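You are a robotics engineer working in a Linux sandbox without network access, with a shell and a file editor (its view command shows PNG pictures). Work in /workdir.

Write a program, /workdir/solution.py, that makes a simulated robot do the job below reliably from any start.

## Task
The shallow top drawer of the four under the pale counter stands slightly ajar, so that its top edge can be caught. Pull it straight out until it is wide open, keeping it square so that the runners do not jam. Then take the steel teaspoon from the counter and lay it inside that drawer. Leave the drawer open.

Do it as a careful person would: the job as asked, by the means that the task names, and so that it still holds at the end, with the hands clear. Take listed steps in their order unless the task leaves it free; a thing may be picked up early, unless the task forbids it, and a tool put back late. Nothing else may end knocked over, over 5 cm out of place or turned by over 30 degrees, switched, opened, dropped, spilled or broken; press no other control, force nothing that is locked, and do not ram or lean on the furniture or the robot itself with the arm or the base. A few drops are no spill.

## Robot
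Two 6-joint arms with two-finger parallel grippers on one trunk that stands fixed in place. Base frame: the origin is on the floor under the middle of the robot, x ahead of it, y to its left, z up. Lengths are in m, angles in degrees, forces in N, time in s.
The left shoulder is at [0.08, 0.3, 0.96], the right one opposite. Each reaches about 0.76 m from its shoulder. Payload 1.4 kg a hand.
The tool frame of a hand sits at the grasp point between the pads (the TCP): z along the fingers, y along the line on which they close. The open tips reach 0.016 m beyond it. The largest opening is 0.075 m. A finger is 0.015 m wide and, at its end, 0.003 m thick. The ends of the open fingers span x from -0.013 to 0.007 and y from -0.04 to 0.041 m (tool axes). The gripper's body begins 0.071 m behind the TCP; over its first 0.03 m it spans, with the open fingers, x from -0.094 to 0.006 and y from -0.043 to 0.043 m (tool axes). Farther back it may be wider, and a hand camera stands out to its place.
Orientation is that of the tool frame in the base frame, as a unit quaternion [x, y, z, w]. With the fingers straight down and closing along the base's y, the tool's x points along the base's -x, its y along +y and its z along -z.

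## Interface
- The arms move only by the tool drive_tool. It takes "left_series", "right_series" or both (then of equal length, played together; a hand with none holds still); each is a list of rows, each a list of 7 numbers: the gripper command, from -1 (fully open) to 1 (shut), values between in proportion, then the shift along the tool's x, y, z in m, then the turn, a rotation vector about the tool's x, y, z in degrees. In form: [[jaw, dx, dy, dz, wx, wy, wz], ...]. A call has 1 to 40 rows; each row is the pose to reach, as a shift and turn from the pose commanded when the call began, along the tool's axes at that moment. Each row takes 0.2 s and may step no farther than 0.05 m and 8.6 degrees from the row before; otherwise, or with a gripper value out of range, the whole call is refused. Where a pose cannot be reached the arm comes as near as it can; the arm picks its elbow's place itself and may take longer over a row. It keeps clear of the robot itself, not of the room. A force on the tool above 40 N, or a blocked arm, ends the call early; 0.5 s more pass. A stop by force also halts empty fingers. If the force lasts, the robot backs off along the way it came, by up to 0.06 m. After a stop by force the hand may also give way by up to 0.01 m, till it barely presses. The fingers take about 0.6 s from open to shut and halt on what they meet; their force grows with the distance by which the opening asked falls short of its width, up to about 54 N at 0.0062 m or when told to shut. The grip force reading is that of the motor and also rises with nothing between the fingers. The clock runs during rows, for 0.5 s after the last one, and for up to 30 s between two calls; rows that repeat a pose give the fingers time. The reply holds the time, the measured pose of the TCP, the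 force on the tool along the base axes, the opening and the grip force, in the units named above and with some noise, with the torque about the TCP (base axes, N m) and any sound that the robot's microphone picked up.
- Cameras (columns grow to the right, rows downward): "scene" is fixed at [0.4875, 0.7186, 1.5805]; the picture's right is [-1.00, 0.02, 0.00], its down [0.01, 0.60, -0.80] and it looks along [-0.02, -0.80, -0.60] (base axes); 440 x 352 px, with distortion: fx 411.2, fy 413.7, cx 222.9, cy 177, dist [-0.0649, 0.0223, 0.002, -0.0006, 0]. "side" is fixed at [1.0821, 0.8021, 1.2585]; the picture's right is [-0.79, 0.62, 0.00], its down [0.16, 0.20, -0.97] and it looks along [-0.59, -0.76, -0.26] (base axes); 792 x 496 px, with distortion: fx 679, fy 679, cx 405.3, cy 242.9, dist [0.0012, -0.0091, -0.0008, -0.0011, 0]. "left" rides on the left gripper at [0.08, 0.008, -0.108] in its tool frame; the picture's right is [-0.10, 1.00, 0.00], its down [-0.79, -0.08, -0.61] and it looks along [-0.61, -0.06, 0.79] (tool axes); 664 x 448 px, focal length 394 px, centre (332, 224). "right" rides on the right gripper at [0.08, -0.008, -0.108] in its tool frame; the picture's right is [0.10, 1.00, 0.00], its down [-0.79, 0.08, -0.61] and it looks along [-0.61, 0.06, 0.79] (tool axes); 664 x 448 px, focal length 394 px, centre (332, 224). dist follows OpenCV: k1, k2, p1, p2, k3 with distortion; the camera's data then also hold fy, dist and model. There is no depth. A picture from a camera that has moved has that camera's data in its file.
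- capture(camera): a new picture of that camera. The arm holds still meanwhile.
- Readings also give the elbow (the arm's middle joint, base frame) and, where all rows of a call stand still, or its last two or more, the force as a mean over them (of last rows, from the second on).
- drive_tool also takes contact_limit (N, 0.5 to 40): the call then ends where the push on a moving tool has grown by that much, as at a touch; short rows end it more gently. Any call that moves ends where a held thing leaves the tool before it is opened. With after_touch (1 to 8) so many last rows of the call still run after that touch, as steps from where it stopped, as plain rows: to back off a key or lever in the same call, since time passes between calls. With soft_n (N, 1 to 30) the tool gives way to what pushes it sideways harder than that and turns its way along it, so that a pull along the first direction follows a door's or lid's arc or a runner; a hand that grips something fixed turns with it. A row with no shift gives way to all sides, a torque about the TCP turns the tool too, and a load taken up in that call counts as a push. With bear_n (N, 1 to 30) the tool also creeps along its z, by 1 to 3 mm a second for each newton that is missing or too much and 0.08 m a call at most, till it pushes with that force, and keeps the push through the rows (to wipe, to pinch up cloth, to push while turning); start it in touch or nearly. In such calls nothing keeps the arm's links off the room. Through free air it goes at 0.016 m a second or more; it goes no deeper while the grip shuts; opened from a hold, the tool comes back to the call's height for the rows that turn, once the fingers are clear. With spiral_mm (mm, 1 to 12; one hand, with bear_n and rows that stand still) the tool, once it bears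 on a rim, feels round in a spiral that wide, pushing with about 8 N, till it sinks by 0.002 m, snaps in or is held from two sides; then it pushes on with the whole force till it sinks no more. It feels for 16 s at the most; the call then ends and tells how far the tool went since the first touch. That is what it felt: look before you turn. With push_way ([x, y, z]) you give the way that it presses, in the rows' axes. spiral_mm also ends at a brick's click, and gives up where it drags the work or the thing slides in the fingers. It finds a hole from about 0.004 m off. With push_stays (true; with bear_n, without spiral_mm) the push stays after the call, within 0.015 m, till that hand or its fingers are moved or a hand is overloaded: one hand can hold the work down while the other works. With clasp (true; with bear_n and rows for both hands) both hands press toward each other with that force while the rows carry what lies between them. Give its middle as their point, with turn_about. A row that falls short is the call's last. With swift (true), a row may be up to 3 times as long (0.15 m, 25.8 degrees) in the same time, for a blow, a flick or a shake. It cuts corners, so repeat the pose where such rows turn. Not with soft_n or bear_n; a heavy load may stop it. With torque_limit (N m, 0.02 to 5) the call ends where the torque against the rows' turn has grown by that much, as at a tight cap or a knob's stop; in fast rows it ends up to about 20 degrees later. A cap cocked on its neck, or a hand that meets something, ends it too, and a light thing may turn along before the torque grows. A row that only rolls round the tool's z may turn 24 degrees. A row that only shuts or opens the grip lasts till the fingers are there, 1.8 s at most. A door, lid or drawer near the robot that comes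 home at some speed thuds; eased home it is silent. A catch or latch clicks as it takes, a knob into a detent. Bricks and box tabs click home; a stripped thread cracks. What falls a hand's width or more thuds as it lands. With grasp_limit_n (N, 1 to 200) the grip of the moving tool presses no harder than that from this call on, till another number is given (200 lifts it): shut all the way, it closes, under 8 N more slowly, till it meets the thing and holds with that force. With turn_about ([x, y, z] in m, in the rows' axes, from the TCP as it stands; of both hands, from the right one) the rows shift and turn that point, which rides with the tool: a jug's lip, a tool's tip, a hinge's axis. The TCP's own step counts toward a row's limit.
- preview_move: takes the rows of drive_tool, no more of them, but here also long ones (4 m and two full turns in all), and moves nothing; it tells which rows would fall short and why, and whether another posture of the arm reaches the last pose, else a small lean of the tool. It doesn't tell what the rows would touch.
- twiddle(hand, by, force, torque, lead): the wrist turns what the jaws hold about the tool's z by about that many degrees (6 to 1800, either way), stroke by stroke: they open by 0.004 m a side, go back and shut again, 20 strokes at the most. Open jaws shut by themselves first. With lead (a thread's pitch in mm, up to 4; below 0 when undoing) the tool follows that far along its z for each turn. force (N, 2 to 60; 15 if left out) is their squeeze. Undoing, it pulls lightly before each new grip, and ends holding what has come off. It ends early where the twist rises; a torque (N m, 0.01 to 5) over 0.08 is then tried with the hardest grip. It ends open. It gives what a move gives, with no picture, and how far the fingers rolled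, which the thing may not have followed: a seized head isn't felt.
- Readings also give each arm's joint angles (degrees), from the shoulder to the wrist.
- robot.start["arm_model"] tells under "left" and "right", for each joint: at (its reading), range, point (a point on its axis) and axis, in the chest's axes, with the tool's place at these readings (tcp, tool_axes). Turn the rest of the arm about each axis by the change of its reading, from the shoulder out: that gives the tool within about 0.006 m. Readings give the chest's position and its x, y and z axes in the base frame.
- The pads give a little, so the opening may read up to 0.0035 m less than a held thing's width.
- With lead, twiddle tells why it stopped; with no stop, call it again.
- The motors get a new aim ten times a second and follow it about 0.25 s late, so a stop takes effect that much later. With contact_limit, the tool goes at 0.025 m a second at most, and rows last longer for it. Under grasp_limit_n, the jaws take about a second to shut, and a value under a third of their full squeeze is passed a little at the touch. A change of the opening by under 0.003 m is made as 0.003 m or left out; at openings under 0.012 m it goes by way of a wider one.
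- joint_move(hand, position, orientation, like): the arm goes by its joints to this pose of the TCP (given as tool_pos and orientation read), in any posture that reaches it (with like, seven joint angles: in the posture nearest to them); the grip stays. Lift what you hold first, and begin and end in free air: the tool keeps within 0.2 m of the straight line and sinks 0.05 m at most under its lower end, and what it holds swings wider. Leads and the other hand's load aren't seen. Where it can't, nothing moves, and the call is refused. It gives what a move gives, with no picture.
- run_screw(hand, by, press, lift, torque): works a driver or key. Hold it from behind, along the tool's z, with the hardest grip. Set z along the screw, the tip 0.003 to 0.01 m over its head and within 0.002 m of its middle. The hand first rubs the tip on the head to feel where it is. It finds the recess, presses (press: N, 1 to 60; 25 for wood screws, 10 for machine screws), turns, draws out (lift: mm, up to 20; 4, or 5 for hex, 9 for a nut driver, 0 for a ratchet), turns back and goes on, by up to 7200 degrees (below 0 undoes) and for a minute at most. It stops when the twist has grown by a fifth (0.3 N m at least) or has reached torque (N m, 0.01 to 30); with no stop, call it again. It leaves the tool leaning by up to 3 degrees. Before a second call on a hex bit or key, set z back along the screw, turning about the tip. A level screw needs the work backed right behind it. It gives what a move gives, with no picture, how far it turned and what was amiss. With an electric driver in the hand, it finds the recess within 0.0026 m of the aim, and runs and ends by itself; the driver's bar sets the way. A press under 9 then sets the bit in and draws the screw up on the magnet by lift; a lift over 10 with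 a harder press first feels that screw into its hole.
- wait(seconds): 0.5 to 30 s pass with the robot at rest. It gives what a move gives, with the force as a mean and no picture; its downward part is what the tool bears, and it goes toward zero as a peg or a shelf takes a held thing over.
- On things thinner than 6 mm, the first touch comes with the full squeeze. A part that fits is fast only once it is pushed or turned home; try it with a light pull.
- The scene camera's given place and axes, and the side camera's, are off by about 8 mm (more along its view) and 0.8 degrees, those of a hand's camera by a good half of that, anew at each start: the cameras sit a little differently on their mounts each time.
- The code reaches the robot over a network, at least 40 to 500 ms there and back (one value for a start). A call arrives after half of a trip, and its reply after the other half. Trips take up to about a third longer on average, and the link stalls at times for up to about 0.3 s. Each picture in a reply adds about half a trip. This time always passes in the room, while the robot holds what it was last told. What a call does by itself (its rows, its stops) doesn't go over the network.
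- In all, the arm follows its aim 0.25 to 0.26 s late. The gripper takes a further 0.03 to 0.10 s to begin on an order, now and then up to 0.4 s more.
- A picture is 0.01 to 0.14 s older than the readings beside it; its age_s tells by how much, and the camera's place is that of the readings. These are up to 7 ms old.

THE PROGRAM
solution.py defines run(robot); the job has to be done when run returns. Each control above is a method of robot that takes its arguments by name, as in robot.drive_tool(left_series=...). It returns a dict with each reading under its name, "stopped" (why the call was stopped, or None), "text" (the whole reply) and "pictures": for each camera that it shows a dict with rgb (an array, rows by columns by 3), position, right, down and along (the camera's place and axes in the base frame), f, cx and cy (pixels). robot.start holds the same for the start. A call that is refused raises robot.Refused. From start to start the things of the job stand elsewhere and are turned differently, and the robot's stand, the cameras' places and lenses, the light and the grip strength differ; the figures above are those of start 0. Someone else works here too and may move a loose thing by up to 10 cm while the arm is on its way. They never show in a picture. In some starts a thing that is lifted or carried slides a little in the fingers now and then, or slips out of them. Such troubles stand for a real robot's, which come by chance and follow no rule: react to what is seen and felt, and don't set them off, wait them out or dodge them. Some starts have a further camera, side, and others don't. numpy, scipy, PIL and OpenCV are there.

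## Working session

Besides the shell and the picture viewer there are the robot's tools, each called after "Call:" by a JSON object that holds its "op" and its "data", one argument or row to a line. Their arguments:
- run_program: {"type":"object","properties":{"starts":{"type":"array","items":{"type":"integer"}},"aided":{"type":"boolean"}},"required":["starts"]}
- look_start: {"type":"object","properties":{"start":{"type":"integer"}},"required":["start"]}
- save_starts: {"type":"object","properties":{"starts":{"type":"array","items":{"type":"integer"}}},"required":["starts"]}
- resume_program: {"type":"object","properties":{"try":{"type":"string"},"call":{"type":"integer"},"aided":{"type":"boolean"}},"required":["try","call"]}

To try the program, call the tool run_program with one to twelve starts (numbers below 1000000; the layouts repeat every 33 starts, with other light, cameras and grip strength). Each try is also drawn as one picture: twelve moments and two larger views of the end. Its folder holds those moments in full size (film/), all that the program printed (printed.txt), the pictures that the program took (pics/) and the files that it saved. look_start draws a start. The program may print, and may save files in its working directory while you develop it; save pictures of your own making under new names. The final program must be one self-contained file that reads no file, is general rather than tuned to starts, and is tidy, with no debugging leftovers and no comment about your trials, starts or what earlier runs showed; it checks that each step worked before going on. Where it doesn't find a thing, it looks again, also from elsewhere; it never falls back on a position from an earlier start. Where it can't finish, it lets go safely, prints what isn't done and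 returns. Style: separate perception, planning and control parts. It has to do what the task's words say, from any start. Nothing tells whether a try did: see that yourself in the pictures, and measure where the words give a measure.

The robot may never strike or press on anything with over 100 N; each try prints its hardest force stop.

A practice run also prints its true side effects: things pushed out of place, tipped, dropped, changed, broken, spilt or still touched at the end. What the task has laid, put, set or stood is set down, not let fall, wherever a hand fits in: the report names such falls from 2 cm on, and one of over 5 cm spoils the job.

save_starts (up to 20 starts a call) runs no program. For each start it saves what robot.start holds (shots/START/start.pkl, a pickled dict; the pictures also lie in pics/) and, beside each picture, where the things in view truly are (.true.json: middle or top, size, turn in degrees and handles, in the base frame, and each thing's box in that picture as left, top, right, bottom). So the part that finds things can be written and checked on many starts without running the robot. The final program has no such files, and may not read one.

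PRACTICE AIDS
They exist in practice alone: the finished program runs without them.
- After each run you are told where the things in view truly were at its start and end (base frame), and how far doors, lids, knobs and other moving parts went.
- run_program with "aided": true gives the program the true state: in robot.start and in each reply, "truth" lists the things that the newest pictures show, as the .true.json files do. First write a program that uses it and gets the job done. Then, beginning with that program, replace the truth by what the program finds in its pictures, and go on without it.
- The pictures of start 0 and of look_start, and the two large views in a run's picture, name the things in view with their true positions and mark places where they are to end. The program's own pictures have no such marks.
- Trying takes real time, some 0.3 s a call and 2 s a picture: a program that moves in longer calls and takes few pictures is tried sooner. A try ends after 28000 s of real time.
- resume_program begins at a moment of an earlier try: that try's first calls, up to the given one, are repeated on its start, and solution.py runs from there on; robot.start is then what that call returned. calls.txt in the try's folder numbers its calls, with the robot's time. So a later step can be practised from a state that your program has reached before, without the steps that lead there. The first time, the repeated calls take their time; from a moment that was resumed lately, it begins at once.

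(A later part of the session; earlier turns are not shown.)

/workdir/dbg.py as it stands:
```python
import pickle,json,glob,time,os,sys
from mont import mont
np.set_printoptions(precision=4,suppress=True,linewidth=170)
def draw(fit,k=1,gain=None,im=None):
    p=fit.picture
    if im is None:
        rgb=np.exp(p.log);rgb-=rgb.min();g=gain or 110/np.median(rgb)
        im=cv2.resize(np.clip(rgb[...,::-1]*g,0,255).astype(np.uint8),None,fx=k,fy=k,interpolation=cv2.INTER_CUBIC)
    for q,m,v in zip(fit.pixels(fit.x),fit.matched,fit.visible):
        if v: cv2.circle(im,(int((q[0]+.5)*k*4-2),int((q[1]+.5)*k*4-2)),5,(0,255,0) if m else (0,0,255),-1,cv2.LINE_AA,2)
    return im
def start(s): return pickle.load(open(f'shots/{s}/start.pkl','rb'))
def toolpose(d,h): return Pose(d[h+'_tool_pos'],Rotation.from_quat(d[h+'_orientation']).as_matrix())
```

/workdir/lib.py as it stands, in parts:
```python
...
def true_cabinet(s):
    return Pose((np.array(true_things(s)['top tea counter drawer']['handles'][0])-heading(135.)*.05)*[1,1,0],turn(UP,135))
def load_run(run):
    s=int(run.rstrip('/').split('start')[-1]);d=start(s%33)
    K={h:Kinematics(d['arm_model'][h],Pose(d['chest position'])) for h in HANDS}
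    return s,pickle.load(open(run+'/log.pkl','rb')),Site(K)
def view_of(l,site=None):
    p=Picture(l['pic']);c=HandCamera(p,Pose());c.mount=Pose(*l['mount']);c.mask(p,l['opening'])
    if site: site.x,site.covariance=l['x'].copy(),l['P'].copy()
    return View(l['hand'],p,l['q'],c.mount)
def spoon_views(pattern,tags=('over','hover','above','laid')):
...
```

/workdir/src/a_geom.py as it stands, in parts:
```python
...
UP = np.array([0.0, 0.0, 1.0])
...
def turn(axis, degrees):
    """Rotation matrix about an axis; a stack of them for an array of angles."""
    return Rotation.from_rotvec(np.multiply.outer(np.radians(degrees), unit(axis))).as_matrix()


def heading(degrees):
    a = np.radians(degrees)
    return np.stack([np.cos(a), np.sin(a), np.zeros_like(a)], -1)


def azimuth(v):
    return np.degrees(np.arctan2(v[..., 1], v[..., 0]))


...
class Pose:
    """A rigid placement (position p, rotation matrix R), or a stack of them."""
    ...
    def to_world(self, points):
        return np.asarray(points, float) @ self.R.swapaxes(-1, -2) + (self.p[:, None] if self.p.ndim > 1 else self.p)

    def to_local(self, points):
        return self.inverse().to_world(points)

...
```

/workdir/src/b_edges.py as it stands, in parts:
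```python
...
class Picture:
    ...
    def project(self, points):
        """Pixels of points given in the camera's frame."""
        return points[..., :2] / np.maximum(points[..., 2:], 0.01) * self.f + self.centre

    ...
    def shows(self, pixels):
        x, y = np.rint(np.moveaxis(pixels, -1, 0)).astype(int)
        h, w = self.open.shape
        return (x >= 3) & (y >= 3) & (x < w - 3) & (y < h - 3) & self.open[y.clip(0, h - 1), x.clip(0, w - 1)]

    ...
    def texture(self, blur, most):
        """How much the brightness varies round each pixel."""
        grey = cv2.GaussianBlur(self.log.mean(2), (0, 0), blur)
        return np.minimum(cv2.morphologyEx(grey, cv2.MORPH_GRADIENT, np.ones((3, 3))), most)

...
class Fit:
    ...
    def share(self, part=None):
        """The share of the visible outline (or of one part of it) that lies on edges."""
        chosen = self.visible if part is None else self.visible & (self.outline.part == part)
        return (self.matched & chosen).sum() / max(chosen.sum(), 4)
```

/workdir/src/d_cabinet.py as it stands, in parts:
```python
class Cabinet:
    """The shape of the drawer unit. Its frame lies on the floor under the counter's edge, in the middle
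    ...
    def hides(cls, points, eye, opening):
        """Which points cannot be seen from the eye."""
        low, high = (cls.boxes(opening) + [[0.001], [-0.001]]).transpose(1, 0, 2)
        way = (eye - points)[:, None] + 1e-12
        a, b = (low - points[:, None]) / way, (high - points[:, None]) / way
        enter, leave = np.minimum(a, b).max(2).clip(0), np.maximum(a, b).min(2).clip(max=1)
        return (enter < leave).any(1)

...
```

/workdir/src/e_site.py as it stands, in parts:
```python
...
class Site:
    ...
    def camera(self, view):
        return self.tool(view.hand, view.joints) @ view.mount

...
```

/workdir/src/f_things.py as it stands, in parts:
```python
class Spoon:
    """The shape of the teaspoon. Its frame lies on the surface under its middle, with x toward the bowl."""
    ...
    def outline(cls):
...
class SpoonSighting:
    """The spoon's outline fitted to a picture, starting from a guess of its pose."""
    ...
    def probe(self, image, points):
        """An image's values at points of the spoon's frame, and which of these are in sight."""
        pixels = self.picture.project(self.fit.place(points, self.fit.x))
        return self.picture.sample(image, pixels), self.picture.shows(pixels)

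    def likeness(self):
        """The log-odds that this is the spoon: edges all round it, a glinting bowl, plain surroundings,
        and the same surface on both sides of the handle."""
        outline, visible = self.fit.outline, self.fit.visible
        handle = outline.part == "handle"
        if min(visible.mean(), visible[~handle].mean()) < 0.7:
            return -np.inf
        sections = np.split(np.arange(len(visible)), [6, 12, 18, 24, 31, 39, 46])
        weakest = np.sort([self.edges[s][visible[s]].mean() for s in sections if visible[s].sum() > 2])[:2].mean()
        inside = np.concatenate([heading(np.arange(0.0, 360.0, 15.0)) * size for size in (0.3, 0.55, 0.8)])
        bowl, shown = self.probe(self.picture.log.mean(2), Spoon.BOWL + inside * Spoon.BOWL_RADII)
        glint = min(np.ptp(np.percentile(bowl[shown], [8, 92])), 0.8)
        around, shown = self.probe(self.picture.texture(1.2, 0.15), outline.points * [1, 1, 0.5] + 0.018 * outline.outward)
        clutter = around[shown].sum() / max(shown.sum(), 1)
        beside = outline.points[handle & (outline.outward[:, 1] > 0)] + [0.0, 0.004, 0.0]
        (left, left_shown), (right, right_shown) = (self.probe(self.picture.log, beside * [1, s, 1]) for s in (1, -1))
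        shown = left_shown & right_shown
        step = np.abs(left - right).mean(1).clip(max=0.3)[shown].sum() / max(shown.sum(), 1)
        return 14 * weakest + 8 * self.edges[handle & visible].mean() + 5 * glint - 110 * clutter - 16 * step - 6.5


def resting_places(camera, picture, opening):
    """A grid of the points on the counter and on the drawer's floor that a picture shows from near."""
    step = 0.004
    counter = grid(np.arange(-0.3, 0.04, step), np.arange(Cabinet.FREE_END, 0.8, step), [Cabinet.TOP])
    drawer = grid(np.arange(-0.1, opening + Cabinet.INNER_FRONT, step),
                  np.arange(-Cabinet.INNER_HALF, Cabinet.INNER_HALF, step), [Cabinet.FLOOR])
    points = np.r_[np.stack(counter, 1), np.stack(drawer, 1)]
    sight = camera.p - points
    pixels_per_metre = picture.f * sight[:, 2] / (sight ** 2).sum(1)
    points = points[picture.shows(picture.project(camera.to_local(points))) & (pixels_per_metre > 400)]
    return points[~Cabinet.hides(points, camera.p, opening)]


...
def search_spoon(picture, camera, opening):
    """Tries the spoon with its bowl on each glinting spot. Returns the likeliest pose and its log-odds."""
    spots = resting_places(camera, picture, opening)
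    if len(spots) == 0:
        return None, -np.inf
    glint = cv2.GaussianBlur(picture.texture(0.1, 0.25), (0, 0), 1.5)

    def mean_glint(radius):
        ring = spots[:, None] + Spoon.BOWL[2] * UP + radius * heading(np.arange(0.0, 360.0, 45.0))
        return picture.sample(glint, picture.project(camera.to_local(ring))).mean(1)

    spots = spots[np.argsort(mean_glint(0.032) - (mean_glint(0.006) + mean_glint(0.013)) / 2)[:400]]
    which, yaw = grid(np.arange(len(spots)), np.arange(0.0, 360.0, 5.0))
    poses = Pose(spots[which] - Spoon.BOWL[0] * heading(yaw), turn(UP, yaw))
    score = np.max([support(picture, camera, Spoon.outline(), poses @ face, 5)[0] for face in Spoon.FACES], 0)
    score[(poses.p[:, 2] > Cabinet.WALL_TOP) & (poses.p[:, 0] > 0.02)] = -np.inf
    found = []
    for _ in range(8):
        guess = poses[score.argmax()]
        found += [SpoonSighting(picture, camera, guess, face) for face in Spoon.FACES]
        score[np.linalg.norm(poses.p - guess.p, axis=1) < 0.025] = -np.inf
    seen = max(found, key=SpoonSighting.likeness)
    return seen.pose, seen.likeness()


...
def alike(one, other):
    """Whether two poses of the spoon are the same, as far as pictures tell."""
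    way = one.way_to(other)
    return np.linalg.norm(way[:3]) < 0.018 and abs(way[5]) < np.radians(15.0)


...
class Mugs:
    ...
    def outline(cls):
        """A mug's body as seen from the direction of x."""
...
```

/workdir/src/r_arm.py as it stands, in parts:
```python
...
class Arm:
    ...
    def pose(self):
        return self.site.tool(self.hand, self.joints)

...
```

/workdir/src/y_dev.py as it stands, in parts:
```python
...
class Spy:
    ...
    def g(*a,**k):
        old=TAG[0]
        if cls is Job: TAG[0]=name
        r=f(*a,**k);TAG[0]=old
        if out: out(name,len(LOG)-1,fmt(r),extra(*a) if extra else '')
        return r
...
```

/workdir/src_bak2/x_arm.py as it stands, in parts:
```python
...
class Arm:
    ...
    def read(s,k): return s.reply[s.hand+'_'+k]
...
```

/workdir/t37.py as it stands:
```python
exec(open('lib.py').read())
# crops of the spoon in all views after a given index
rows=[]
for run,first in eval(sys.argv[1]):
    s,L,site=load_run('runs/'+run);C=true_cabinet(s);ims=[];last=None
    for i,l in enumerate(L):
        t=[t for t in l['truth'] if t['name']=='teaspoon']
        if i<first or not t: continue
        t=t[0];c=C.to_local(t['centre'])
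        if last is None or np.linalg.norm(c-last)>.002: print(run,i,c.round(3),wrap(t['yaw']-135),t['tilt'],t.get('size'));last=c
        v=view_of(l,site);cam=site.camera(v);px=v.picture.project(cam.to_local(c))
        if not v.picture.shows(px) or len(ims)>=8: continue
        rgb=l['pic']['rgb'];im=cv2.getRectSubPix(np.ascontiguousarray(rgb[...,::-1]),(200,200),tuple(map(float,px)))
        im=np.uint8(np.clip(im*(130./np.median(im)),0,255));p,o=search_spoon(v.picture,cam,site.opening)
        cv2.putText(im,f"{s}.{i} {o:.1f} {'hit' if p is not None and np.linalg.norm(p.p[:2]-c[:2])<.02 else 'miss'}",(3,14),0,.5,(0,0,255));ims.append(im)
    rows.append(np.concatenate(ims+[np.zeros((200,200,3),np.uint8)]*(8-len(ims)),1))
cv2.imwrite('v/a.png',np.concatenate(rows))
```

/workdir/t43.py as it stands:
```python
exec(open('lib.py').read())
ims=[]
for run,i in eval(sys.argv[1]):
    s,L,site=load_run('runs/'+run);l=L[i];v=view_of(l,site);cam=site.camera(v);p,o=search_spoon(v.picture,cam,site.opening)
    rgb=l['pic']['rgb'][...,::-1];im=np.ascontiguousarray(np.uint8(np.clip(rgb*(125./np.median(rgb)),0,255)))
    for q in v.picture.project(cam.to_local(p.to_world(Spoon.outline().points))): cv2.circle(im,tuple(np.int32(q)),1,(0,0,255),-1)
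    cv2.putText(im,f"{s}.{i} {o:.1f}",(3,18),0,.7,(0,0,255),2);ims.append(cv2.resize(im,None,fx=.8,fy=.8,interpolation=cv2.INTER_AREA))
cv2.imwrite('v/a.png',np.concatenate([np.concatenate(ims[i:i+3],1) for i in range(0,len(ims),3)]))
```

```bash
cd /workdir && ls runs/014_start128 && grep -n "" runs/014_start128/printed.txt | cut -c1-230 | sed -n '40,140p'
```

```text
calls.txt
film
film.png
log.pkl
pics
printed.txt
solution.py
40:search_spoon 11 (-0.110,0.449,0.91,166) 9.6 
41:## find_spoon 11 (-0.110,0.449,0.91,166) mugs [-0.16 0.13 -0.2 0.28]
42:  r t 76.9 n 1 at [-0.0279  0.4657  1.0598] q [-12.  13.  70.  78.  96.  27.] F [-4.5, 0.2, -3.2] op 0.05 0.1  
43:  r t 78.1 n 3 at [-0.0565  0.4425  0.9838] q [ -8.  13.  90.  55. 107.  43.] F [5.9, -1.5, 2.0] op 0.05 0.1  
44:  look 12 approach none
45:track_spoon 12 (-0.108,0.451,0.91,165) 
46:search_spoon 12 (-0.108,0.451,0.91,165) 7.7 
47:  r t 81.0 n 3 at [-0.0883  0.451   0.9668] q [-12.  16.  89.  49. 107.  40.] F [-1.6, 0.9, 0.2] op 0.05 0.0  
48:  r t 81.7 n 1 at [-0.091   0.4488  0.9592] q [-12.  18.  89.  49. 107.  39.] F [-5.1, 1.3, -2.4] op 0.05 0.1  
49:  look 13 approach none
50:track_spoon 13 None 
51:search_spoon 13 (-0.083,0.515,0.91,165) 3.3 
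52:## approach 13 False r [-0.108 0.451 0.91 -186 27.5 0] -0.000
53:  r t 85.6 n 6 at [-0.0165  0.503   1.0757] q [-17.   5.  76.  77.  89.   2.] F [-2.9, 1.7, -4.5] op 0.05 0.1  
54:  look 14 sight_spoon innov [ 0.6 -0.1  1. ] [-0.2  0.1 -0.1] share 0.89 40 open 0.468
55:search_spoon 14 (-0.097,0.517,0.91,171) 6.5 
56:  r t 89.9 n 6 at [-0.0144  0.51    1.0664] q [-17.   5.  78.  78.  98.  33.] F [0.0, -0.4, -0.3] op 0.05 0.1  
57:  look 15 sight_spoon none
58:search_spoon 15 (-0.090,0.517,0.91,168) 6.0 
59:## find_spoon 15 (-0.090,0.517,0.91,168) mugs [-0.16 0.13 -0.2 0.28]
60:  r t 93.6 n 1 at [-0.0144  0.51    1.0665] q [-17.   5.  78.  78.  98.  32.] F [0.3, 0.4, 1.4] op 0.05 0.2  
61:  r t 94.8 n 3 at [-0.0347  0.5149  0.9827] q [-17.  -0. 105.  50. 104.  33.] F [6.2, -2.3, 1.9] op 0.05 0.0  
62:  look 16 approach none
63:track_spoon 16 (-0.089,0.515,0.91,168) 
64:search_spoon 16 (-0.083,0.514,0.91,170) 3.5 
65:  r t 97.7 n 3 at [-0.0683  0.5168  0.9626] q [-20.   5. 104.  44. 102.  29.] F [2.1, 0.5, 0.5] op 0.05 0.0  
66:  r t 98.4 n 1 at [-0.0714  0.5152  0.9607] q [-20.   6. 104.  43. 103.  29.] F [-3.0, 1.4, -1.7] op 0.05 0.1  
67:  look 17 approach none
68:track_spoon 17 (-0.091,0.518,0.91,170) 
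69:search_spoon 17 (-0.092,0.518,0.91,170) 1.7 
70:## approach 17 True r [-0.0913 0.518 0.91 -183 27.5 0] -0.000
71:  r t 101.6 n 5 at [-0.0899  0.5136  0.931 ] q [-21.  11. 106.  36. 102.  28.] F [0.3, 0.7, 2.0] op 0.05 0.1  
72:  r t 102.6 n 2 at [-0.0899  0.5152  0.9285] q [-21.  10. 106.  35. 102.  27.] F [2.1, 1.0, 4.7] op 0.05 0.0  
73:  r t 103.3 n 1 at [-0.0898  0.5156  0.9282] q [-21.  10. 107.  35. 102.  28.] F [-1.9, 2.4, 3.7] op 0.05 0.1  
74:  r t 104.5 n 1 at [-0.0898  0.5213  0.928 ] q [-22.  10. 107.  35. 102.  27.] F [-1.5, 0.5, 4.5] op 0.0045 51.6  
75:  r t 106.0 n 5 at [-0.0668  0.5198  0.9419] q [-21.   8. 105.  43. 101.  28.] F [0.8, -0.4, -2.5] op 0.0045 51.2  
76:  r t 107.2 n 3 at [-0.074   0.5146  0.9628] q [-20.   7. 102.  44. 101.  29.] F [-1.0, -0.2, -2.4] op 0.0045 51.0  
77:## pinch 17 True 0.0045
78:  r t 113.7 n 19 at [0.0425 0.2048 0.9669] q [ 22.  46.  43.  73. 114.  64.] F [10.2, 4.7, 3.6] op 0.0045 51.1  
79:## DROP at [0.0373 0.204 0.957]
80:  r t 114.7 n 1 at [0.0422 0.2053 0.9658] q [ 22.  46.  43.  73. 114.  64.] F [-2.1, -0.4, -1.4] op 0.0155 0.1  
81:  r t 115.7 n 1 at [0.0426 0.2051 0.9659] q [ 22.  46.  43.  73. 114.  64.] F [1.2, 0.2, 0.1] op 0.0 36.0  
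82:  r t 116.6 n 1 at [0.0422 0.2052 0.966 ] q [ 22.  46.  43.  73. 114.  64.] F [3.5, 0.8, 1.3] op 0.03 0.1  
83:  r t 117.8 n 1 at [0.0424 0.2051 0.966 ] q [ 22.  46.  43.  73. 114.  64.] F [3.8, 1.5, 1.0] op 0.0745 0.2  
84:  r t 120.6 n 8 at [0.0928 0.2332 0.9338] q [22. 43. 54. 72. 96. 41.] F [-9.9, -3.0, -4.3] op 0.0745 0.1  
85:  look 18 sight_spoon innov [-0.6  0.2  1.4] [-0.   0.1  0. ] share 0.69 24 open 0.468
86:search_spoon 18 (-0.079,0.176,0.77,-81) -2.6 
87:  r t 125.2 n 8 at [0.1024 0.1836 0.9214] q [26. 52. 41. 69. 93. 14.] F [-1.6, -0.5, 0.0] op 0.0745 0.1  
88:  look 19 sight_spoon innov [-1.6 -2.   1.2] [0.  0.  0.1] share 0.86 24 open 0.468
89:search_spoon 19 (-0.079,0.167,0.77,80) -4.5 
90:  r t 131.7 n 16 at [-0.0139  0.555   1.0757] q [-24.  -3.  86.  73.  91.   1.] F [1.7, 0.2, 0.3] op 0.0745 0.0  
91:  l t 134.7 n 12 at [0.3405 0.1481 0.9928] q [32. 20. 77. 71. 91. -3.] F [-2.0, 0.8, -0.6] op 0.0597 0.1  
92:  look 20 sight_spoon innov [-0.6 -3.4 -0.7] [-0.   0.1  0.1] share 0.93 40 open 0.4678
93:search_spoon 20 (0.022,0.044,0.77,86) -3.0 
94:  l t 140.3 n 12 at [ 0.5866 -0.0561  1.0757] q [-25.  -2.  86.  71.  90.  -0.] F [5.3, 1.0, 4.8] op 0.0597 0.1  
95:  r t 142.3 n 7 at [0.0043 0.3667 1.0972] q [ 3. 18. 57. 78. 89.  3.] F [-8.9, -0.7, -7.0] op 0.0745 0.0  
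96:  look 21 sight_spoon innov [-0.4 -0.2  0.4] [-0.1  0.1 -0.1] share 0.84 59 open 0.4678
97:search_spoon 21 (-0.251,0.327,0.91,9) -3.8 
98:  r t 147.0 n 7 at [-0.0127  0.5522  1.0746] q [-24.  -3.  86.  73.  90.   0.] F [5.2, -1.9, 4.9] op 0.0745 0.0  
99:  l t 150.4 n 14 at [ 0.2361 -0.024   0.9769] q [16. 44. 46. 60. 91. -2.] F [8.3, -2.3, 4.1] op 0.0597 0.1  
100:  look 22 sight_spoon innov [-0.3  1.1 -1. ] [0.3 0.  0. ] share 0.96 55 open 0.4678
101:search_spoon 22 (-0.081,0.023,0.77,84) -1.6 
102:  l t 156.2 n 14 at [ 0.587  -0.0573  1.0761] q [-25.  -2.  86.  71.  90.  -0.] F [4.4, 1.4, 3.4] op 0.0597 0.0  
103:  r t 159.2 n 12 at [0.008  0.2377 1.0922] q [13. 35. 36. 72. 90.  3.] F [-8.5, -2.5, -7.8] op 0.0745 0.0  
104:  look 23 sight_spoon innov [ 0.3  0.1 -0.3] [ 0.1 -0.  -0. ] share 0.92 58 open 0.4678
105:search_spoon 23 (0.011,-0.057,0.91,84) -5.3 
106:  r t 164.7 n 12 at [-0.0137  0.553   1.0747] q [-24.  -3.  86.  72.  90.   0.] F [5.5, -1.5, 4.7] op 0.0745 0.1  
107:  l t 167.3 n 10 at [ 0.3331 -0.0438  0.9867] q [ 8. 39. 50. 74. 90. -2.] F [-10.6, 2.7, -5.6] op 0.0597 0.0  
108:  look 24 sight_spoon innov [0.9 2.3 2.2] [0.2 0.4 0.2] share 0.9 52 open 0.4635
109:search_spoon 24 (0.031,0.002,0.77,84) -3.0 
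110:  l t 172.2 n 10 at [ 0.5875 -0.0528  1.0734] q [-25.  -2.  86.  72.  91.  -1.] F [3.8, 1.5, 4.6] op 0.0597 0.1  
111:  r t 173.2 n 2 at [-0.0015  0.5092  1.0819] q [-16.   1.  80.  77.  90.   2.] F [-4.8, 1.2, -5.5] op 0.0745 0.1  
112:  look 25 sight_spoon innov [-0.7 -0.2  0.3] [-0.1  0.2 -0.2] share 0.77 37 open 0.4635
113:search_spoon 25 (-0.261,0.281,0.91,44) -1.2 
114:  r t 177.8 n 7 at [-0.0982  0.3389  1.0721] q [ -2.  35.  39.  73. 101.  22.] F [1.2, -0.3, 1.6] op 0.0745 0.0  
115:  look 26 sight_spoon none
116:search_spoon 26 (-0.330,0.425,0.91,35) -4.9 
117:  r t 182.5 n 9 at [-0.0164  0.5537  1.0756] q [-24.  -2.  85.  73.  91.   1.] F [7.0, -2.6, 5.6] op 0.0745 0.0  
118:  l t 186.0 n 14 at [0.2113 0.0031 1.0967] q [20. 34. 43. 56. 91. -2.] F [6.4, -2.7, 4.6] op 0.0597 0.0  
119:  look 27 sight_spoon innov [-0.6  1.1 -0.3] [ 0.2 -0.  -0.2] share 0.98 55 open 0.4633
120:search_spoon 27 (0.021,-0.051,0.91,76) -8.4 
121:  l t 191.9 n 14 at [ 0.584  -0.0524  1.0752] q [-24.  -2.  86.  71.  91.  -0.] F [3.6, 0.5, 3.1] op 0.0597 0.1  
122:  r t 193.3 n 4 at [0.0089 0.6531 1.0808] q [-45.  -9.  90.  76.  89.   1.] F [-0.4, 1.6, -1.0] op 0.0745 0.0  
123:  look 28 sight_spoon none
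124:search_spoon 28 (-0.318,0.558,0.91,-45) -2.9 
125:  r t 197.2 n 4 at [-0.0084  0.5561  1.0755] q [-25.  -4.  87.  73.  89.   1.] F [-5.1, 1.0, -3.9] op 0.0745 0.1  
126:  l t 201.9 n 19 at [0.1864 0.2104 0.9698] q [43. 46. 44. 66. 91. -2.] F [3.5, -2.9, 2.7] op 0.0597 0.0  
127:  look 29 sight_spoon innov [ 0.9 -3.2 -2. ] [-0.3 -0.2  0. ] share 0.94 50 open 0.4631
128:search_spoon 29 (0.036,0.220,0.77,15) 3.7 
129:  l t 208.9 n 19 at [ 0.5823 -0.053   1.0742] q [-24.  -2.  86.  71.  90.   0.] F [3.1, 0.0, 2.0] op 0.0597 0.1  
130:  r t 212.1 n 13 at [0.1089 0.2521 0.9564] q [22. 37. 60. 74. 96. 47.] F [-3.6, -2.0, -0.7] op 0.0745 0.1  
131:  look 30 sight_spoon innov [-1.   0.4  1. ] [-0.1  0.1 -0.1] share 0.72 33 open 0.4631
132:search_spoon 30 (0.042,0.224,0.77,-176) -1.2 
133:  r t 215.4 n 1 at [0.1097 0.2494 0.9561] q [22. 38. 59. 74. 96. 48.] F [-5.2, -3.2, -2.4] op 0.0745 0.0  
134:  look 31 sight_spoon innov [-0.9  0.8  1.1] [-0.1  0.2 -0.1] share 0.79 38 open 0.4631
135:search_spoon 31 (0.041,0.223,0.77,-175) -2.2 
136:  r t 219.0 n 2 at [0.0943 0.2413 0.9324] q [21. 40. 59. 70. 96. 47.] F [-1.8, -0.5, -0.1] op 0.0745 0.0  
137:  look 32 sight_spoon innov [-0.6  0.4  0.1] [-0.  0. -0.] share 0.68 27 open 0.4631
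138:search_spoon 32 (0.026,0.223,0.77,-172) -2.1 
139:  r t 224.9 n 14 at [-0.0204  0.5536  1.0733] q [-24.  -2.  85.  72.  91.   0.] F [4.5, -1.4, 3.3] op 0.0745 0.0  
140:  l t 228.9 n 17 at [0.2067 0.1488 0.9721] q [36. 45. 44. 69. 91. -2.] F [-9.3, 7.8, -4.2] op 0.0597 0.0  
```

```bash
cd /workdir && tail -30 runs/014_start156/printed.txt | cut -c1-200; python t37.py "[('014_start156',10),('014_start128',10),('014_start140',10)]"
```

```text
  l t 288.5 n 5 at [0.2881 0.1815 0.9463] q [24. 38. 61. 72. 95. 31.] F [10.4, -4.4, 2.4] op 0.0598 0.1  
  look 41 sight_spoon innov [ 0.2 -1.4  0.4] [ 0.2 -0.   0. ] share 0.77 33 open 0.4627
search_spoon 41 (0.113,0.210,0.77,-179) -1.0 
  l t 294.5 n 13 at [0.5932 0.0485 1.0818] q [-26.  -3.  85.  73.  90.  -0.] F [1.2, 0.8, 0.5] op 0.0598 0.1  
  r t 298.2 n 15 at [0.1023 0.3066 0.9505] q [ 25.  50.  40.  78.  85. -21.] F [-8.7, -3.1, -2.9] op 0.0745 0.1  
  look 42 sight_spoon innov [-1.8  0.1  1. ] [ 0.1  0.2 -0.1] share 0.78 43 open 0.4627
search_spoon 42 (0.383,0.049,0.77,106) -7.6 
  r t 304.8 n 16 at [-0.0387  0.6911  1.0558] q [-32.   6.  82.  77.  83. -21.] F [4.4, -2.5, 4.3] op 0.0745 0.2  
  look 43 sight_spoon innov [ 1.   0.2 -0.3] [-0.1  0.2 -0.1] share 0.86 89 open 0.4626
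search_spoon 43 (-0.249,0.779,0.91,6) -3.7 
  r t 308.9 n 3 at [-0.017   0.6613  1.0834] q [-26.  -3.  86.  73.  90.  -1.] F [2.1, -2.3, 4.0] op 0.0745 0.0  
  l t 312.8 n 16 at [0.1922 0.0116 0.9269] q [14. 57. 37. 50. 98. 14.] F [11.1, -2.9, 1.4] op 0.0598 0.1  
  look 44 sight_spoon innov [-0.4  0.4 -0.9] [ 0.2 -0.  -0. ] share 0.86 51 open 0.4626
search_spoon 44 (-0.080,0.011,0.77,80) -1.7 
  l t 317.0 n 4 at [ 0.2909 -0.0113  0.9233] q [ 5. 56. 36. 68. 99. 26.] F [1.9, -0.7, -0.2] op 0.0598 0.0  
  look 45 sight_spoon innov [-1.2  1.   0.1] [ 0.2  0.2 -0. ] share 0.73 24 open 0.4626
search_spoon 45 (0.391,-0.294,0.77,104) -2.6 
## STUCK the teaspoon was not found
Not done: lay the teaspoon in the drawer (the teaspoon was not found).
  l t 320.1 n 1 at [ 0.2904 -0.0109  0.9286] q [ 5. 55. 35. 69. 99. 26.] F [-2.8, 1.0, -1.5] op 0.0458 0.1  
  l t 323.4 n 13 at [0.588  0.0498 1.0819] q [-25.  -3.  85.  72.  90.   0.] F [5.0, 2.3, 5.1] op 0.0458 0.0  
                                                                                                                                                                                                        
pull_drawer 7 None 0.4651 goal 0.4630
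find_spoon 11 (-0.061,0.450,0.91,91) mugs [-0.16 0.13 -0.21 0.28]
approach 13 True r [-0.061 0.449 0.91 -97.1 27.5 0] 0.000
pinch 13 True 0.0049
DROP at [-0.0251 0.233 0.97]
!  107.7  {'heard': 'thud'}
STUCK the teaspoon was not found
MB 203 t 323.4 looks 46 todo ['lay the teaspoon in the drawer']
014_start156 10 [-0.062  0.45   0.917] 91.0 0 [0.14, 0.029, 0.014]
014_start156 14 [0.111 0.212 0.775] -178.0 13 [0.14, 0.029, 0.014]
014_start128 10 [-0.112  0.446  0.917] 165.0 0 [0.14, 0.029, 0.014]
014_start128 12 [-0.109  0.455  0.917] 166.0 12 [0.14, 0.029, 0.014]
014_start128 13 [-0.088  0.513  0.917] 167.0 13 [0.14, 0.029, 0.014]
014_start128 18 [0.031 0.221 0.773] 15.0 155 [0.14, 0.029, 0.014]
014_start128 104 [0.035 0.218 0.776] 16.0 176 [0.14, 0.029, 0.014]
014_start128 121 [0.041 0.218 0.776] 16.0 176 [0.14, 0.029, 0.014]
014_start140 10 [-0.099  0.421  0.917] -158.0 0 [0.14, 0.029, 0.014]
014_start140 14 [0.014 0.217 0.775] 2.0 18 [0.14, 0.029, 0.014]
014_start140 28 [0.128 0.022 0.775] -27.0 3 [0.14, 0.029, 0.014]
```

View /workdir/v/a.png

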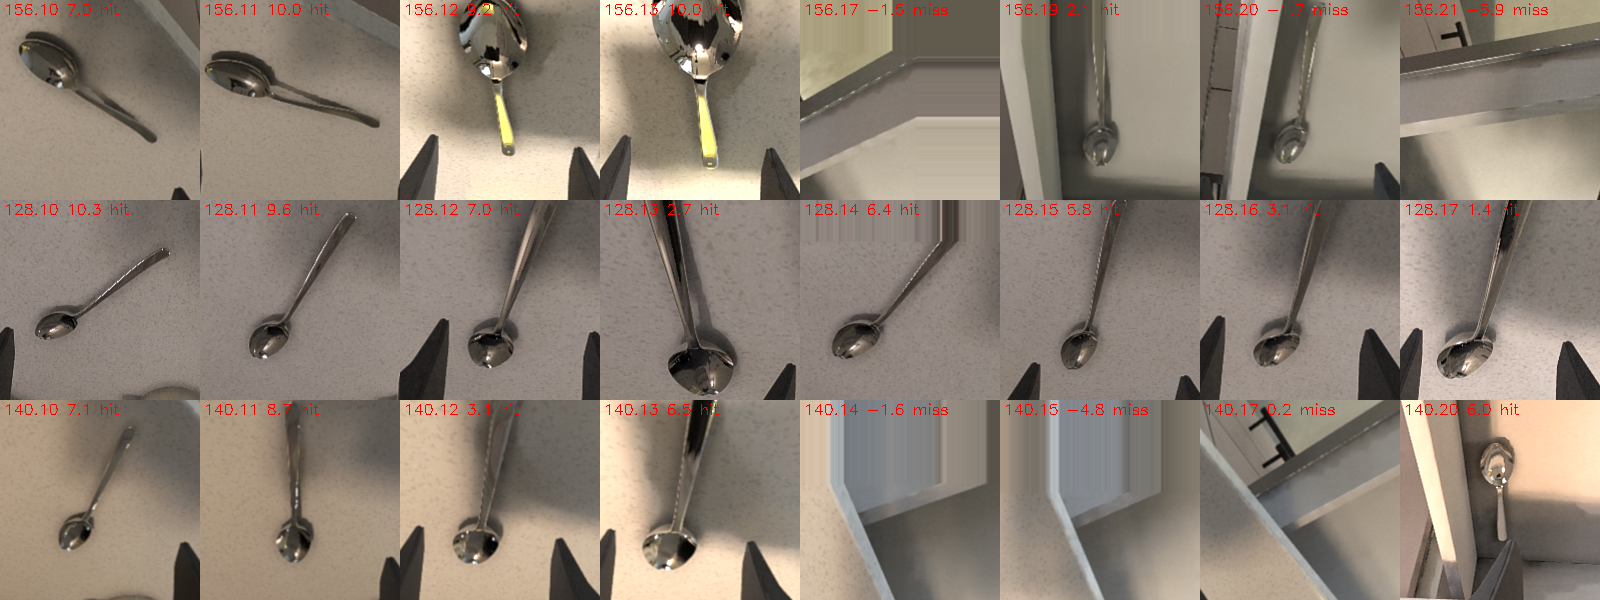

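```bash
cd /workdir && grep -n -B8 -A6 "force" runs/014_start140/printed.txt | cut -c1-260 | head -90
```

```text
98-search_spoon 22 (0.011,0.232,0.77,-15) -0.3 
99-  l t 167.5 n 3 at [0.0497 0.2094 0.8206] q [ 31.  55.  71.  13.  57. -28.] F [-7.1, 4.4, 2.3] op 0.0496 0.0  
100-  l t 168.3 n 1 at [0.048  0.2074 0.8189] q [ 31.  56.  70.  14.  57. -28.] F [-10.3, 5.1, 1.3] op 0.0496 0.0  
101-  look 23 approach none
102-track_spoon 23 (0.012,0.218,0.77,-1) 
103-search_spoon 23 (-0.080,0.198,0.77,-55) -2.5 
104-## approach 23 True l [0.0269 0.218 0.77 -208 50 0] 0.015
105-  l t 171.8 n 5 at [0.0422 0.2105 0.7976] q [ 31.  60.  66.  15.  57. -27.] F [-21.0, 16.4, 9.3] op 0.0486 0.0  
106:  l t 173.0 n 3 at [0.0475 0.2112 0.7965] q [ 31.  60.  66.  16.  56. -28.] F [3.2, -0.2, 0.1] op 0.0496 0.0 stopped in row 3 (left hand): the force on the tool passed its limit at 41 N (the readings are from after the stop); the commanded pose is now the 
107:## ! pinch 173.0 stopped in row 3 (left hand): the force on the tool passed its limit at 41 N (the readings {'stopped in row 3 (left hand)': 'the force on the tool passed its limit at 41 N (the readings are from after 
108-## pinch 23 False 0.0496
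109-  l t 174.3 n 3 at [0.0458 0.2106 0.8266] q [ 31.  57.  65.  19.  57. -27.] F [0.2, 0.2, -2.3] op 0.0496 0.0  
110-  l t 175.3 n 1 at [0.0441 0.2037 0.8282] q [ 31.  57.  64.  19.  58. -27.] F [5.2, -1.4, -1.8] op 0.0745 0.1  
111-  l t 181.0 n 22 at [0.5379 0.0011 1.0846] q [-24.  -1.  84.  73.  89.  -1.] F [2.5, 1.7, 2.5] op 0.0747 0.0  
112-  r t 184.9 n 16 at [0.1217 0.2478 0.9588] q [ 34.  44.  47.  77. 100.  52.] F [-8.9, -6.4, -3.8] op 0.075 0.1  
113-  look 24 sight_spoon innov [-1.1  1.3  1. ] [-0.1  0.1 -0.3] share 0.77 44 open 0.4604
--
162-                                                                                                                                                                                                                                                                
163-pull_drawer 7 None 0.4607 goal 0.4630
164-find_spoon 11 (-0.109,0.421,0.91,-159) mugs [-0.16 0.11 -0.2 0.26]
165-approach 13 True r [-0.0982 0.43 0.91 -154 27.5 0] -0.000
166-pinch 13 True 0.0045
167-DROP at [-0.0324 0.222 0.982]
168-find_spoon 21 (0.023,0.216,0.77,0) mugs [-0.18 0.1 -0.21 0.26]
169-approach 23 True l [0.0269 0.218 0.77 -208 50 0] 0.015
170:! pinch 173.0 stopped in row 3 (left hand): the force on the tool passed its limit at 41 N (the readings {'stopped in row 3 (left hand)': 'the force on the tool passed its limit at 41 N (the readings are from after 
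171-pinch 23 False 0.0496
172-find_spoon 25 (0.017,0.218,0.77,0) mugs [-0.18 0.1 -0.21 0.26]
173-approach 27 True l [0.0278 0.219 0.77 -203 50 0] 0.015
174-pinch 27 True 0.0048
175-carry 27 True [0.14 0.015 0.77 -211 45 0]
176-find_spoon 29 (0.136,0.020,0.77,-26) mugs [-0.18 0.1 -0.21 0.26]
```

```bash
cd /workdir && grep -n "search_spoon\|look " runs/014_start156/printed.txt | cut -c1-120 | sed -n '20,100p' | grep search_spoon; python t43.py "[('014_start156',i) for i in (14,15,16,17,18,19,20,21,22)]"
```

```text
68:search_spoon 14 (-0.263,0.324,0.91,11) -2.3 
71:search_spoon 15 (-0.266,0.320,0.91,14) -2.9 
74:search_spoon 16 (-0.128,0.183,0.91,24) -5.6 
77:search_spoon 17 (-0.256,0.315,0.91,30) -1.1 
80:search_spoon 18 (-0.269,0.319,0.91,14) -3.1 
84:search_spoon 19 (0.100,0.212,0.77,-179) 1.8 
87:search_spoon 20 (-0.084,0.148,0.77,86) -1.8 
91:search_spoon 21 (0.019,0.080,0.77,90) -5.4 
95:search_spoon 22 (0.025,-0.012,0.77,84) -2.1 
99:search_spoon 23 (-0.273,0.846,0.91,-81) -2.5 
103:search_spoon 24 (-0.081,0.095,0.77,-80) -2.6 
106:search_spoon 25 (0.031,-0.059,0.77,84) -2.1 
109:search_spoon 26 (-0.087,-0.002,0.77,85) -2.4 
112:search_spoon 27 (-0.091,0.166,0.91,59) -3.8 
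115:search_spoon 28 (-0.099,0.139,0.91,65) -2.5 
118:search_spoon 29 (-0.001,0.666,0.91,-105) -6.5 
122:search_spoon 30 (-0.087,0.195,0.91,44) -4.8 
125:search_spoon 31 (0.023,0.048,0.77,84) -5.0 
129:search_spoon 32 (-0.053,0.652,0.91,21) -6.4 
133:search_spoon 33 (-0.081,0.045,0.77,-85) -3.7 
136:search_spoon 34 (0.390,-0.118,0.77,96) -4.7 
139:search_spoon 35 (-0.000,0.114,0.77,85) -3.6 
142:search_spoon 36 (-0.263,0.275,0.91,52) -1.3 
145:search_spoon 37 (-0.267,0.323,0.91,9) -2.7 
148:search_spoon 38 (-0.128,0.181,0.91,25) -6.0 
151:search_spoon 39 (-0.301,0.475,0.91,80) -1.9 
155:search_spoon 40 (-0.081,0.056,0.77,85) -3.1 
158:search_spoon 41 (0.113,0.210,0.77,-179) -1.0 
162:search_spoon 42 (0.383,0.049,0.77,106) -7.6 
165:search_spoon 43 (-0.249,0.779,0.91,6) -3.7 
169:search_spoon 44 (-0.080,0.011,0.77,80) -1.7 
172:search_spoon 45 (0.391,-0.294,0.77,104) -2.6 
```

View /workdir/v/a.png

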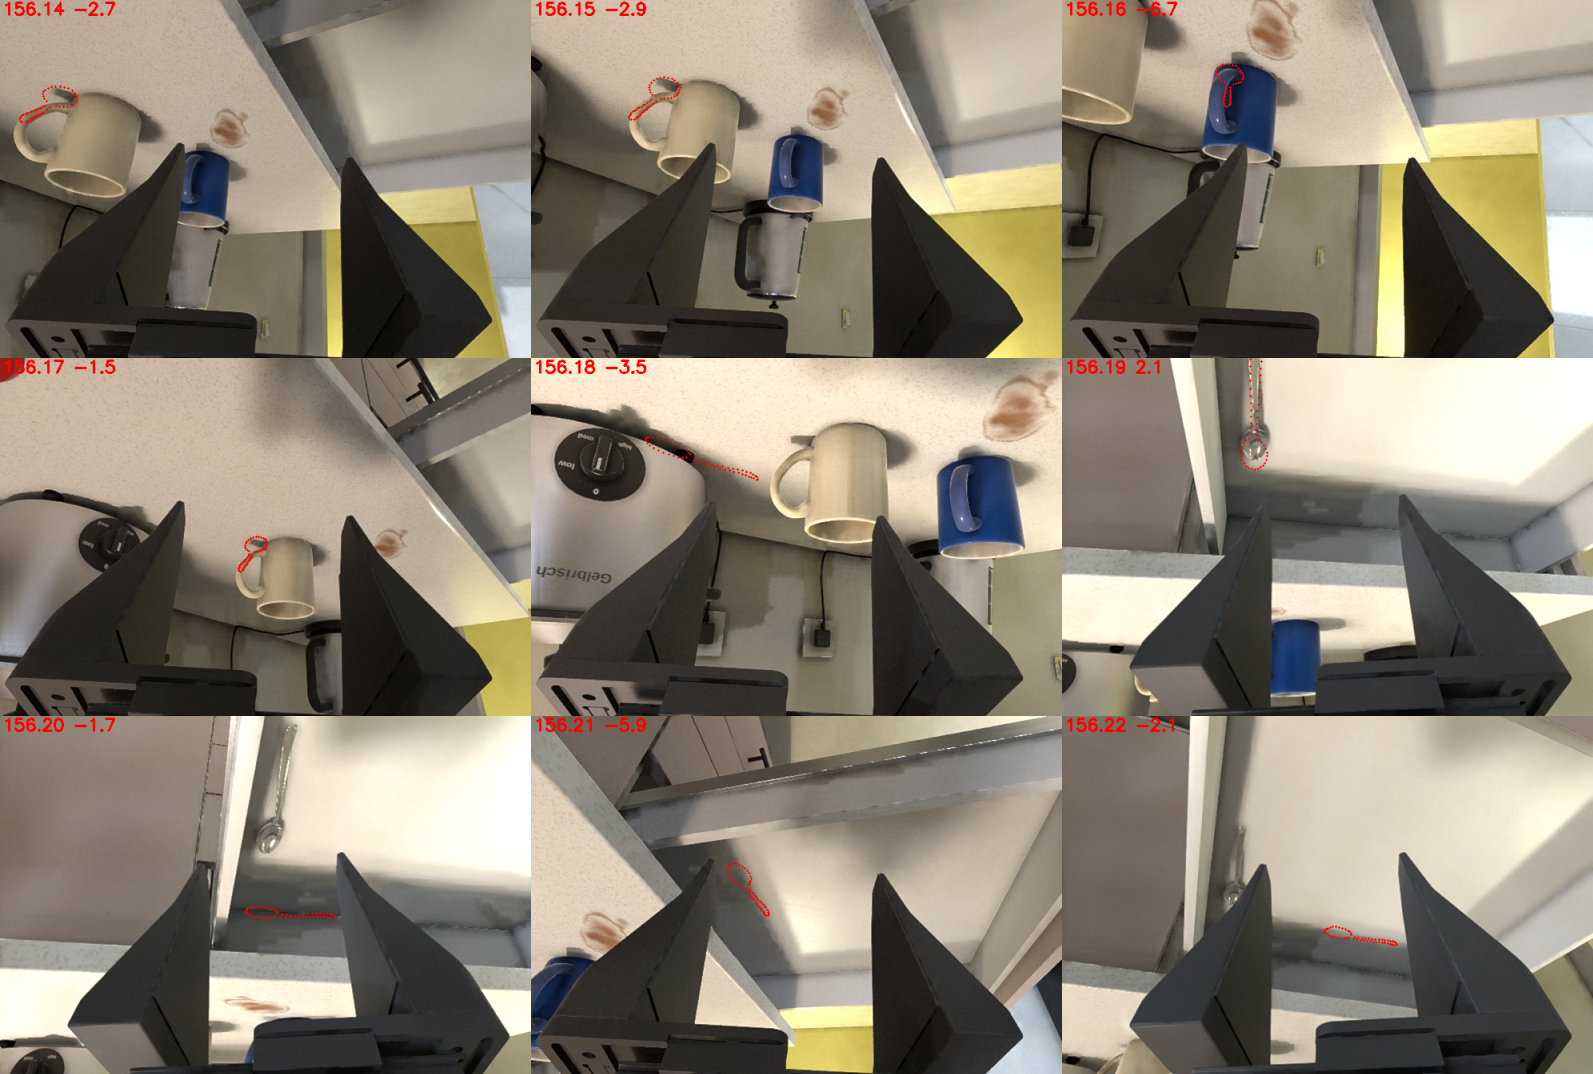

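```bash
cd /workdir && cat t41.py; echo ------; cat t42.py; echo -----; cat > t46.py <<'EOF'
exec(open('lib.py').read())
import inspect
src=open('src/f_things.py').read()
body=src[src.index('    def likeness'):src.index('def resting_places')]
body=body.replace('def likeness','def parts').replace('return -np.inf','return None').replace('return 14 * weakest','return np.array([weakest,self.edges[handle & visible].mean(),glint,clutter,step])\n        return 14 * weakest')
exec('class X:\n'+body);SpoonSighting.parts=X.parts
for run,first in eval(sys.argv[1]):
    s,L,site=load_run('runs/'+run);C=true_cabinet(s)
    for i,l in enumerate(L):
        t=[t for t in l['truth'] if t['name']=='teaspoon']
        if i<first or not t: continue
        t=t[0];c=C.to_local(t['centre'])
        v=view_of(l,site);cam=site.camera(v);g=Pose([c[0],c[1],.91 if c[2]>.88 else Cabinet.FLOOR],turn(UP,t['yaw']-135))
        if not v.picture.shows(v.picture.project(cam.to_local(c))) or Cabinet.hides(c[None],cam.p,site.opening)[0]: continue
        S=max((SpoonSighting(v.picture,cam,g,f,1.5) for f in Spoon.FACES),key=lambda s:s.likeness())
        p,o=search_spoon(v.picture,cam,site.opening)
        print(run,i,l['hand'][0],l['tag'][:5],'true-init %.1f'%S.likeness(),None if S.parts() is None else S.parts().round(3),'match %.2f'%S.match,(S.pose.p-g.p).round(3),'search %.1f'%o,p is not None and alike(p,g))
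EOF
python t46.py "[('014_start156',14),('014_start140',14)]"
```

```text
exec(open('lib.py').read())
out=[]
for pat in eval(sys.argv[1]):
  for d in spoon_views(pat,('sight_spoon','approach')):
    if d['i']>60: continue
    pic,cam=d['view'].picture,d['cam'];p,o=search_spoon(pic,cam,d['opening']);sp=d['spoon']
    vis=0
    if sp is not None and d['listed']:
        pts=sp.to_world(Spoon.outline().points);vis=(pic.shows(pic.project(cam.to_local(pts)))&~Cabinet.hides(pts,cam.p,d['opening'])).mean()
    out.append(dict(run=d['run'],i=d['i'],tag=d['tag'],vis=vis,o=o,p=None if p is None else np.r_[p.p,azimuth(p.R[:,0])],t=None if sp is None else np.r_[sp.p,azimuth(sp.R[:,0])],tilt=d['tilt']))
pickle.dump(out,open(sys.argv[2],'wb'))
------
exec(open('lib.py').read())
D=sum((pickle.load(open(f,'rb')) for f in sys.argv[1:]),[])
for d in D: d['hit']=d['p'] is not None and d['t'] is not None and np.linalg.norm(d['p'][:3]-d['t'][:3])<.02 and abs(wrap(d['p'][3]-d['t'][3]))<15
H=[d['o'] for d in D if d['hit']];F=[d for d in D if not d['hit']]
print(len(H),np.percentile(H,[0,2,5,10,25,50]).round(1),len(F),np.percentile([max(d['o'],-20) for d in F],[50,75,90,95,99,100]).round(1))
for d in sorted(F,key=lambda d:-d['o'])[:14]: print('F',d['run'][5:],d['i'],d['tag'][:3],round(d['vis'],2),round(d['o'],1),d['p'].round(3),d['t'] is not None and d['t'].round(3))
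for d in D:
    if d['vis']>.8 and(not d['hit'] or d['o']<1): print('M',d['run'][5:],d['i'],d['tag'][:3],round(d['vis'],2),round(d['o'],1),d['hit'],d['t'].round(3),d['tilt'])
-----
014_start156 19 l sight true-init 2.5 [0.53  0.695 0.569 0.026 0.25 ] match 0.62 [ 0.004 -0.001  0.   ] search 2.1 True
014_start156 20 l sight true-init -0.3 [0.437 0.657 0.722 0.047 0.226] match 0.64 [0.004 0.001 0.   ] search -1.7 False
014_start156 22 l sight true-init -inf None match 0.62 [ 0.004 -0.     0.   ] search -2.1 False
014_start156 40 l sight true-init -inf None match 0.61 [ 0.005 -0.003  0.   ] search -3.1 False
014_start156 41 l sight true-init -1.7 [0.259 0.553 0.634 0.024 0.234] match 0.53 [ 0.005 -0.001  0.   ] search -2.0 True
014_start140 20 l sight true-init 4.0 [0.595 0.857 0.555 0.046 0.152] match 0.79 [ 0.001 -0.     0.   ] search 6.0 True
014_start140 21 r sight true-init 4.3 [0.512 0.778 0.592 0.021 0.204] match 0.70 [0.005 0.001 0.   ] search 4.2 True
014_start140 22 l appro true-init -3.1 [0.363 0.584 0.8   0.07  0.163] match 0.54 [-0.001  0.001  0.   ] search -1.8 False
014_start140 23 l appro true-init -4.9 [0.21  0.599 0.786 0.057 0.236] match 0.49 [-0.     0.012  0.   ] search -3.5 False
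014_start140 24 r sight true-init 5.0 [0.62  0.779 0.566 0.028 0.2  ] match 0.74 [0.006 0.001 0.   ] search 5.4 True
014_start140 25 r sight true-init 3.8 [0.522 0.767 0.601 0.027 0.202] match 0.70 [0.002 0.002 0.   ] search 3.8 True
014_start140 26 l appro true-init -1.5 [0.306 0.626 0.784 0.064 0.071] match 0.56 [-0.002 -0.     0.   ] search -1.3 False
014_start140 27 l appro true-init -4.4 [0.357 0.653 0.8   0.074 0.253] match 0.59 [-0.002  0.007  0.   ] search 0.2 False
014_start140 28 l sight true-init 9.3 [0.66  0.705 0.619 0.009 0.077] match 0.75 [0.004 0.002 0.   ] search 9.9 True
014_start140 29 l sight true-init 11.0 [0.652 0.705 0.8   0.008 0.026] match 0.76 [ 0.004 -0.     0.   ] search 11.1 True
014_start140 30 l measu true-init -1.8 [0.256 0.471 0.392 0.017 0.176] match 0.58 [ 0.009 -0.001  0.   ] search 7.4 False
```

```bash
cd /workdir && cp -r src src_bak4 && cat > t47.py <<'EOF'
exec(open('lib.py').read())
# candidate dump with many features
def feats(s):
    o,vis=s.fit.outline,s.fit.visible;handle=o.part=='handle';P=s.picture
    if min(vis.mean(),vis[~handle].mean())<0.7: return None
    F={}
    sections=np.split(np.arange(len(vis)),[6,12,18,24,31,39,46])
    m=np.sort([s.edges[k][vis[k]].mean() for k in sections if vis[k].sum()>2])
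    F['weakest']=m[:2].mean();F['weak1']=m[0];F['handle']=s.edges[handle&vis].mean();F['rim']=s.edges[~handle&vis].mean()
    inside=np.concatenate([heading(np.arange(0.,360.,15.))*z for z in(.3,.55,.8)])
    bowl,sh=s.probe(P.log.mean(2),Spoon.BOWL+inside*Spoon.BOWL_RADII)
    F['glint']=min(np.ptp(np.percentile(bowl[sh],[8,92])),.8)
    tex=P.texture(1.2,.15);fine=P.texture(0.1,.25)
    b,sh=s.probe(fine,Spoon.BOWL+inside*Spoon.BOWL_RADII);F['btex']=b[sh].mean();F['btexq']=np.percentile(b[sh],30)
    around,sh=s.probe(tex,o.points*[1,1,.5]+.018*o.outward);F['clutter']=around[sh].sum()/max(sh.sum(),1)
    side=np.sign(o.outward[:,1]);cl=[around[sh&(side==k)].sum()/max((sh&(side==k)).sum(),1) for k in(1,-1)]
    F['clmin']=min(cl);F['clmax']=max(cl);F['clmed']=np.median(around[sh]) if sh.any() else 0
    a2,sh=s.probe(tex,o.points*[1,1,.5]+.010*o.outward);F['cl10']=a2[sh].sum()/max(sh.sum(),1)
    ends=np.c_[np.r_[np.linspace(-.11,-.082,6),np.linspace(.084,.11,6)],np.zeros(12),np.r_[[.003]*6,[.008]*6]]
    e=np.max([s.probe(tex,ends+[0,y,0])[0] for y in(-.004,-.002,0,.002,.004)],0);sh=s.probe(tex,ends)[1]
    F['tail']=e[:6][sh[:6]].sum()/max(sh[:6].sum(),1);F['nose']=e[6:][sh[6:]].sum()/max(sh[6:].sum(),1)
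    beside=o.points[handle&(o.outward[:,1]>0)]+[0,.004,0]
    (l,ls),(r,rs)=(s.probe(P.log,beside*[1,k,1]) for k in(1,-1));sh=ls&rs
    F['step']=np.abs(l-r).mean(1).clip(max=.3)[sh].sum()/max(sh.sum(),1)
    d=l-r;F['hue']=np.abs(d-d.mean(1,keepdims=True)).mean(1).clip(max=.1)[sh].sum()/max(sh.sum(),1)
    c=s.probe(fine,beside*[1,0,1])[0];F['htex']=c[sh].sum()/max(sh.sum(),1)
    F['vis']=vis.mean();F['dev']=float(((s.fit.x/s.fit.spread)[[2,3,4]]**2).sum())
    F['share']=s.fit.share();F['old']=s.likeness()
    return F
FOUND=[];_i=SpoonSighting.__init__
def init(s,*a,**k): _i(s,*a,**k);FOUND.append(s)
SpoonSighting.__init__=init
out=[]
for pat in eval(sys.argv[1]):
  for d in spoon_views(pat,('sight_spoon','approach')):
    if d['i']>48: continue
    FOUND.clear();pic,cam=d['view'].picture,d['cam'];search_spoon(pic,cam,d['opening']);sp=d['spoon'];vis=0;n=len(FOUND)
    if sp is not None and d['listed']:
        pts=sp.to_world(Spoon.outline().points);vis=(pic.shows(pic.project(cam.to_local(pts)))&~Cabinet.hides(pts,cam.p,d['opening'])).mean()
        if vis>.7: [SpoonSighting(pic,cam,sp,f,1.3) for f in Spoon.FACES]
    C=[dict(F=feats(s),p=np.r_[s.pose.p,azimuth(s.pose.R[:,0])],extra=k>=n) for k,s in enumerate(FOUND)]
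    out.append(dict(run=d['run'],i=d['i'],tag=d['tag'],vis=vis,C=C,t=None if sp is None else np.r_[sp.p,azimuth(sp.R[:,0])],tilt=d['tilt'],listed=d['listed']))
pickle.dump(out,open(sys.argv[2],'wb'))
EOF
export OMP_NUM_THREADS=1 OPENBLAS_NUM_THREADS=1
(time python t47.py "['runs/013*','runs/010*']" /tmp/c1.pkl) > /tmp/c1.txt 2>&1 &
(time python t47.py "['runs/014*','runs/011*','runs/012*']" /tmp/c2.pkl) > /tmp/c2.txt 2>&1 ; wait; cat /tmp/c1.txt /tmp/c2.txt
```

```text
Still running in the background as job /tmp/bash_jobs.1000/5434a5d532db (pid 21874).
```

```bash
cd /workdir; cat /tmp/bash_jobs.1000/5434a5d532db/rc 2>/dev/null; cat /tmp/c1.txt /tmp/c2.txt; ls -la /tmp/c1.pkl /tmp/c2.pkl; ps aux | grep t47 | head
```

```text
0

real	10m23.301s
user	9m50.864s
sys	0m2.416s

real	8m17.866s
user	7m52.256s
sys	0m0.900s
-rw-r--r-- 1 agent agent 2827424 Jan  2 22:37 /tmp/c1.pkl
-rw-r--r-- 1 agent agent 2270138 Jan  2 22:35 /tmp/c2.pkl
agent    22025  0.0  0.0   4320  2688 ?        S    22:43   0:00 grep t47
```

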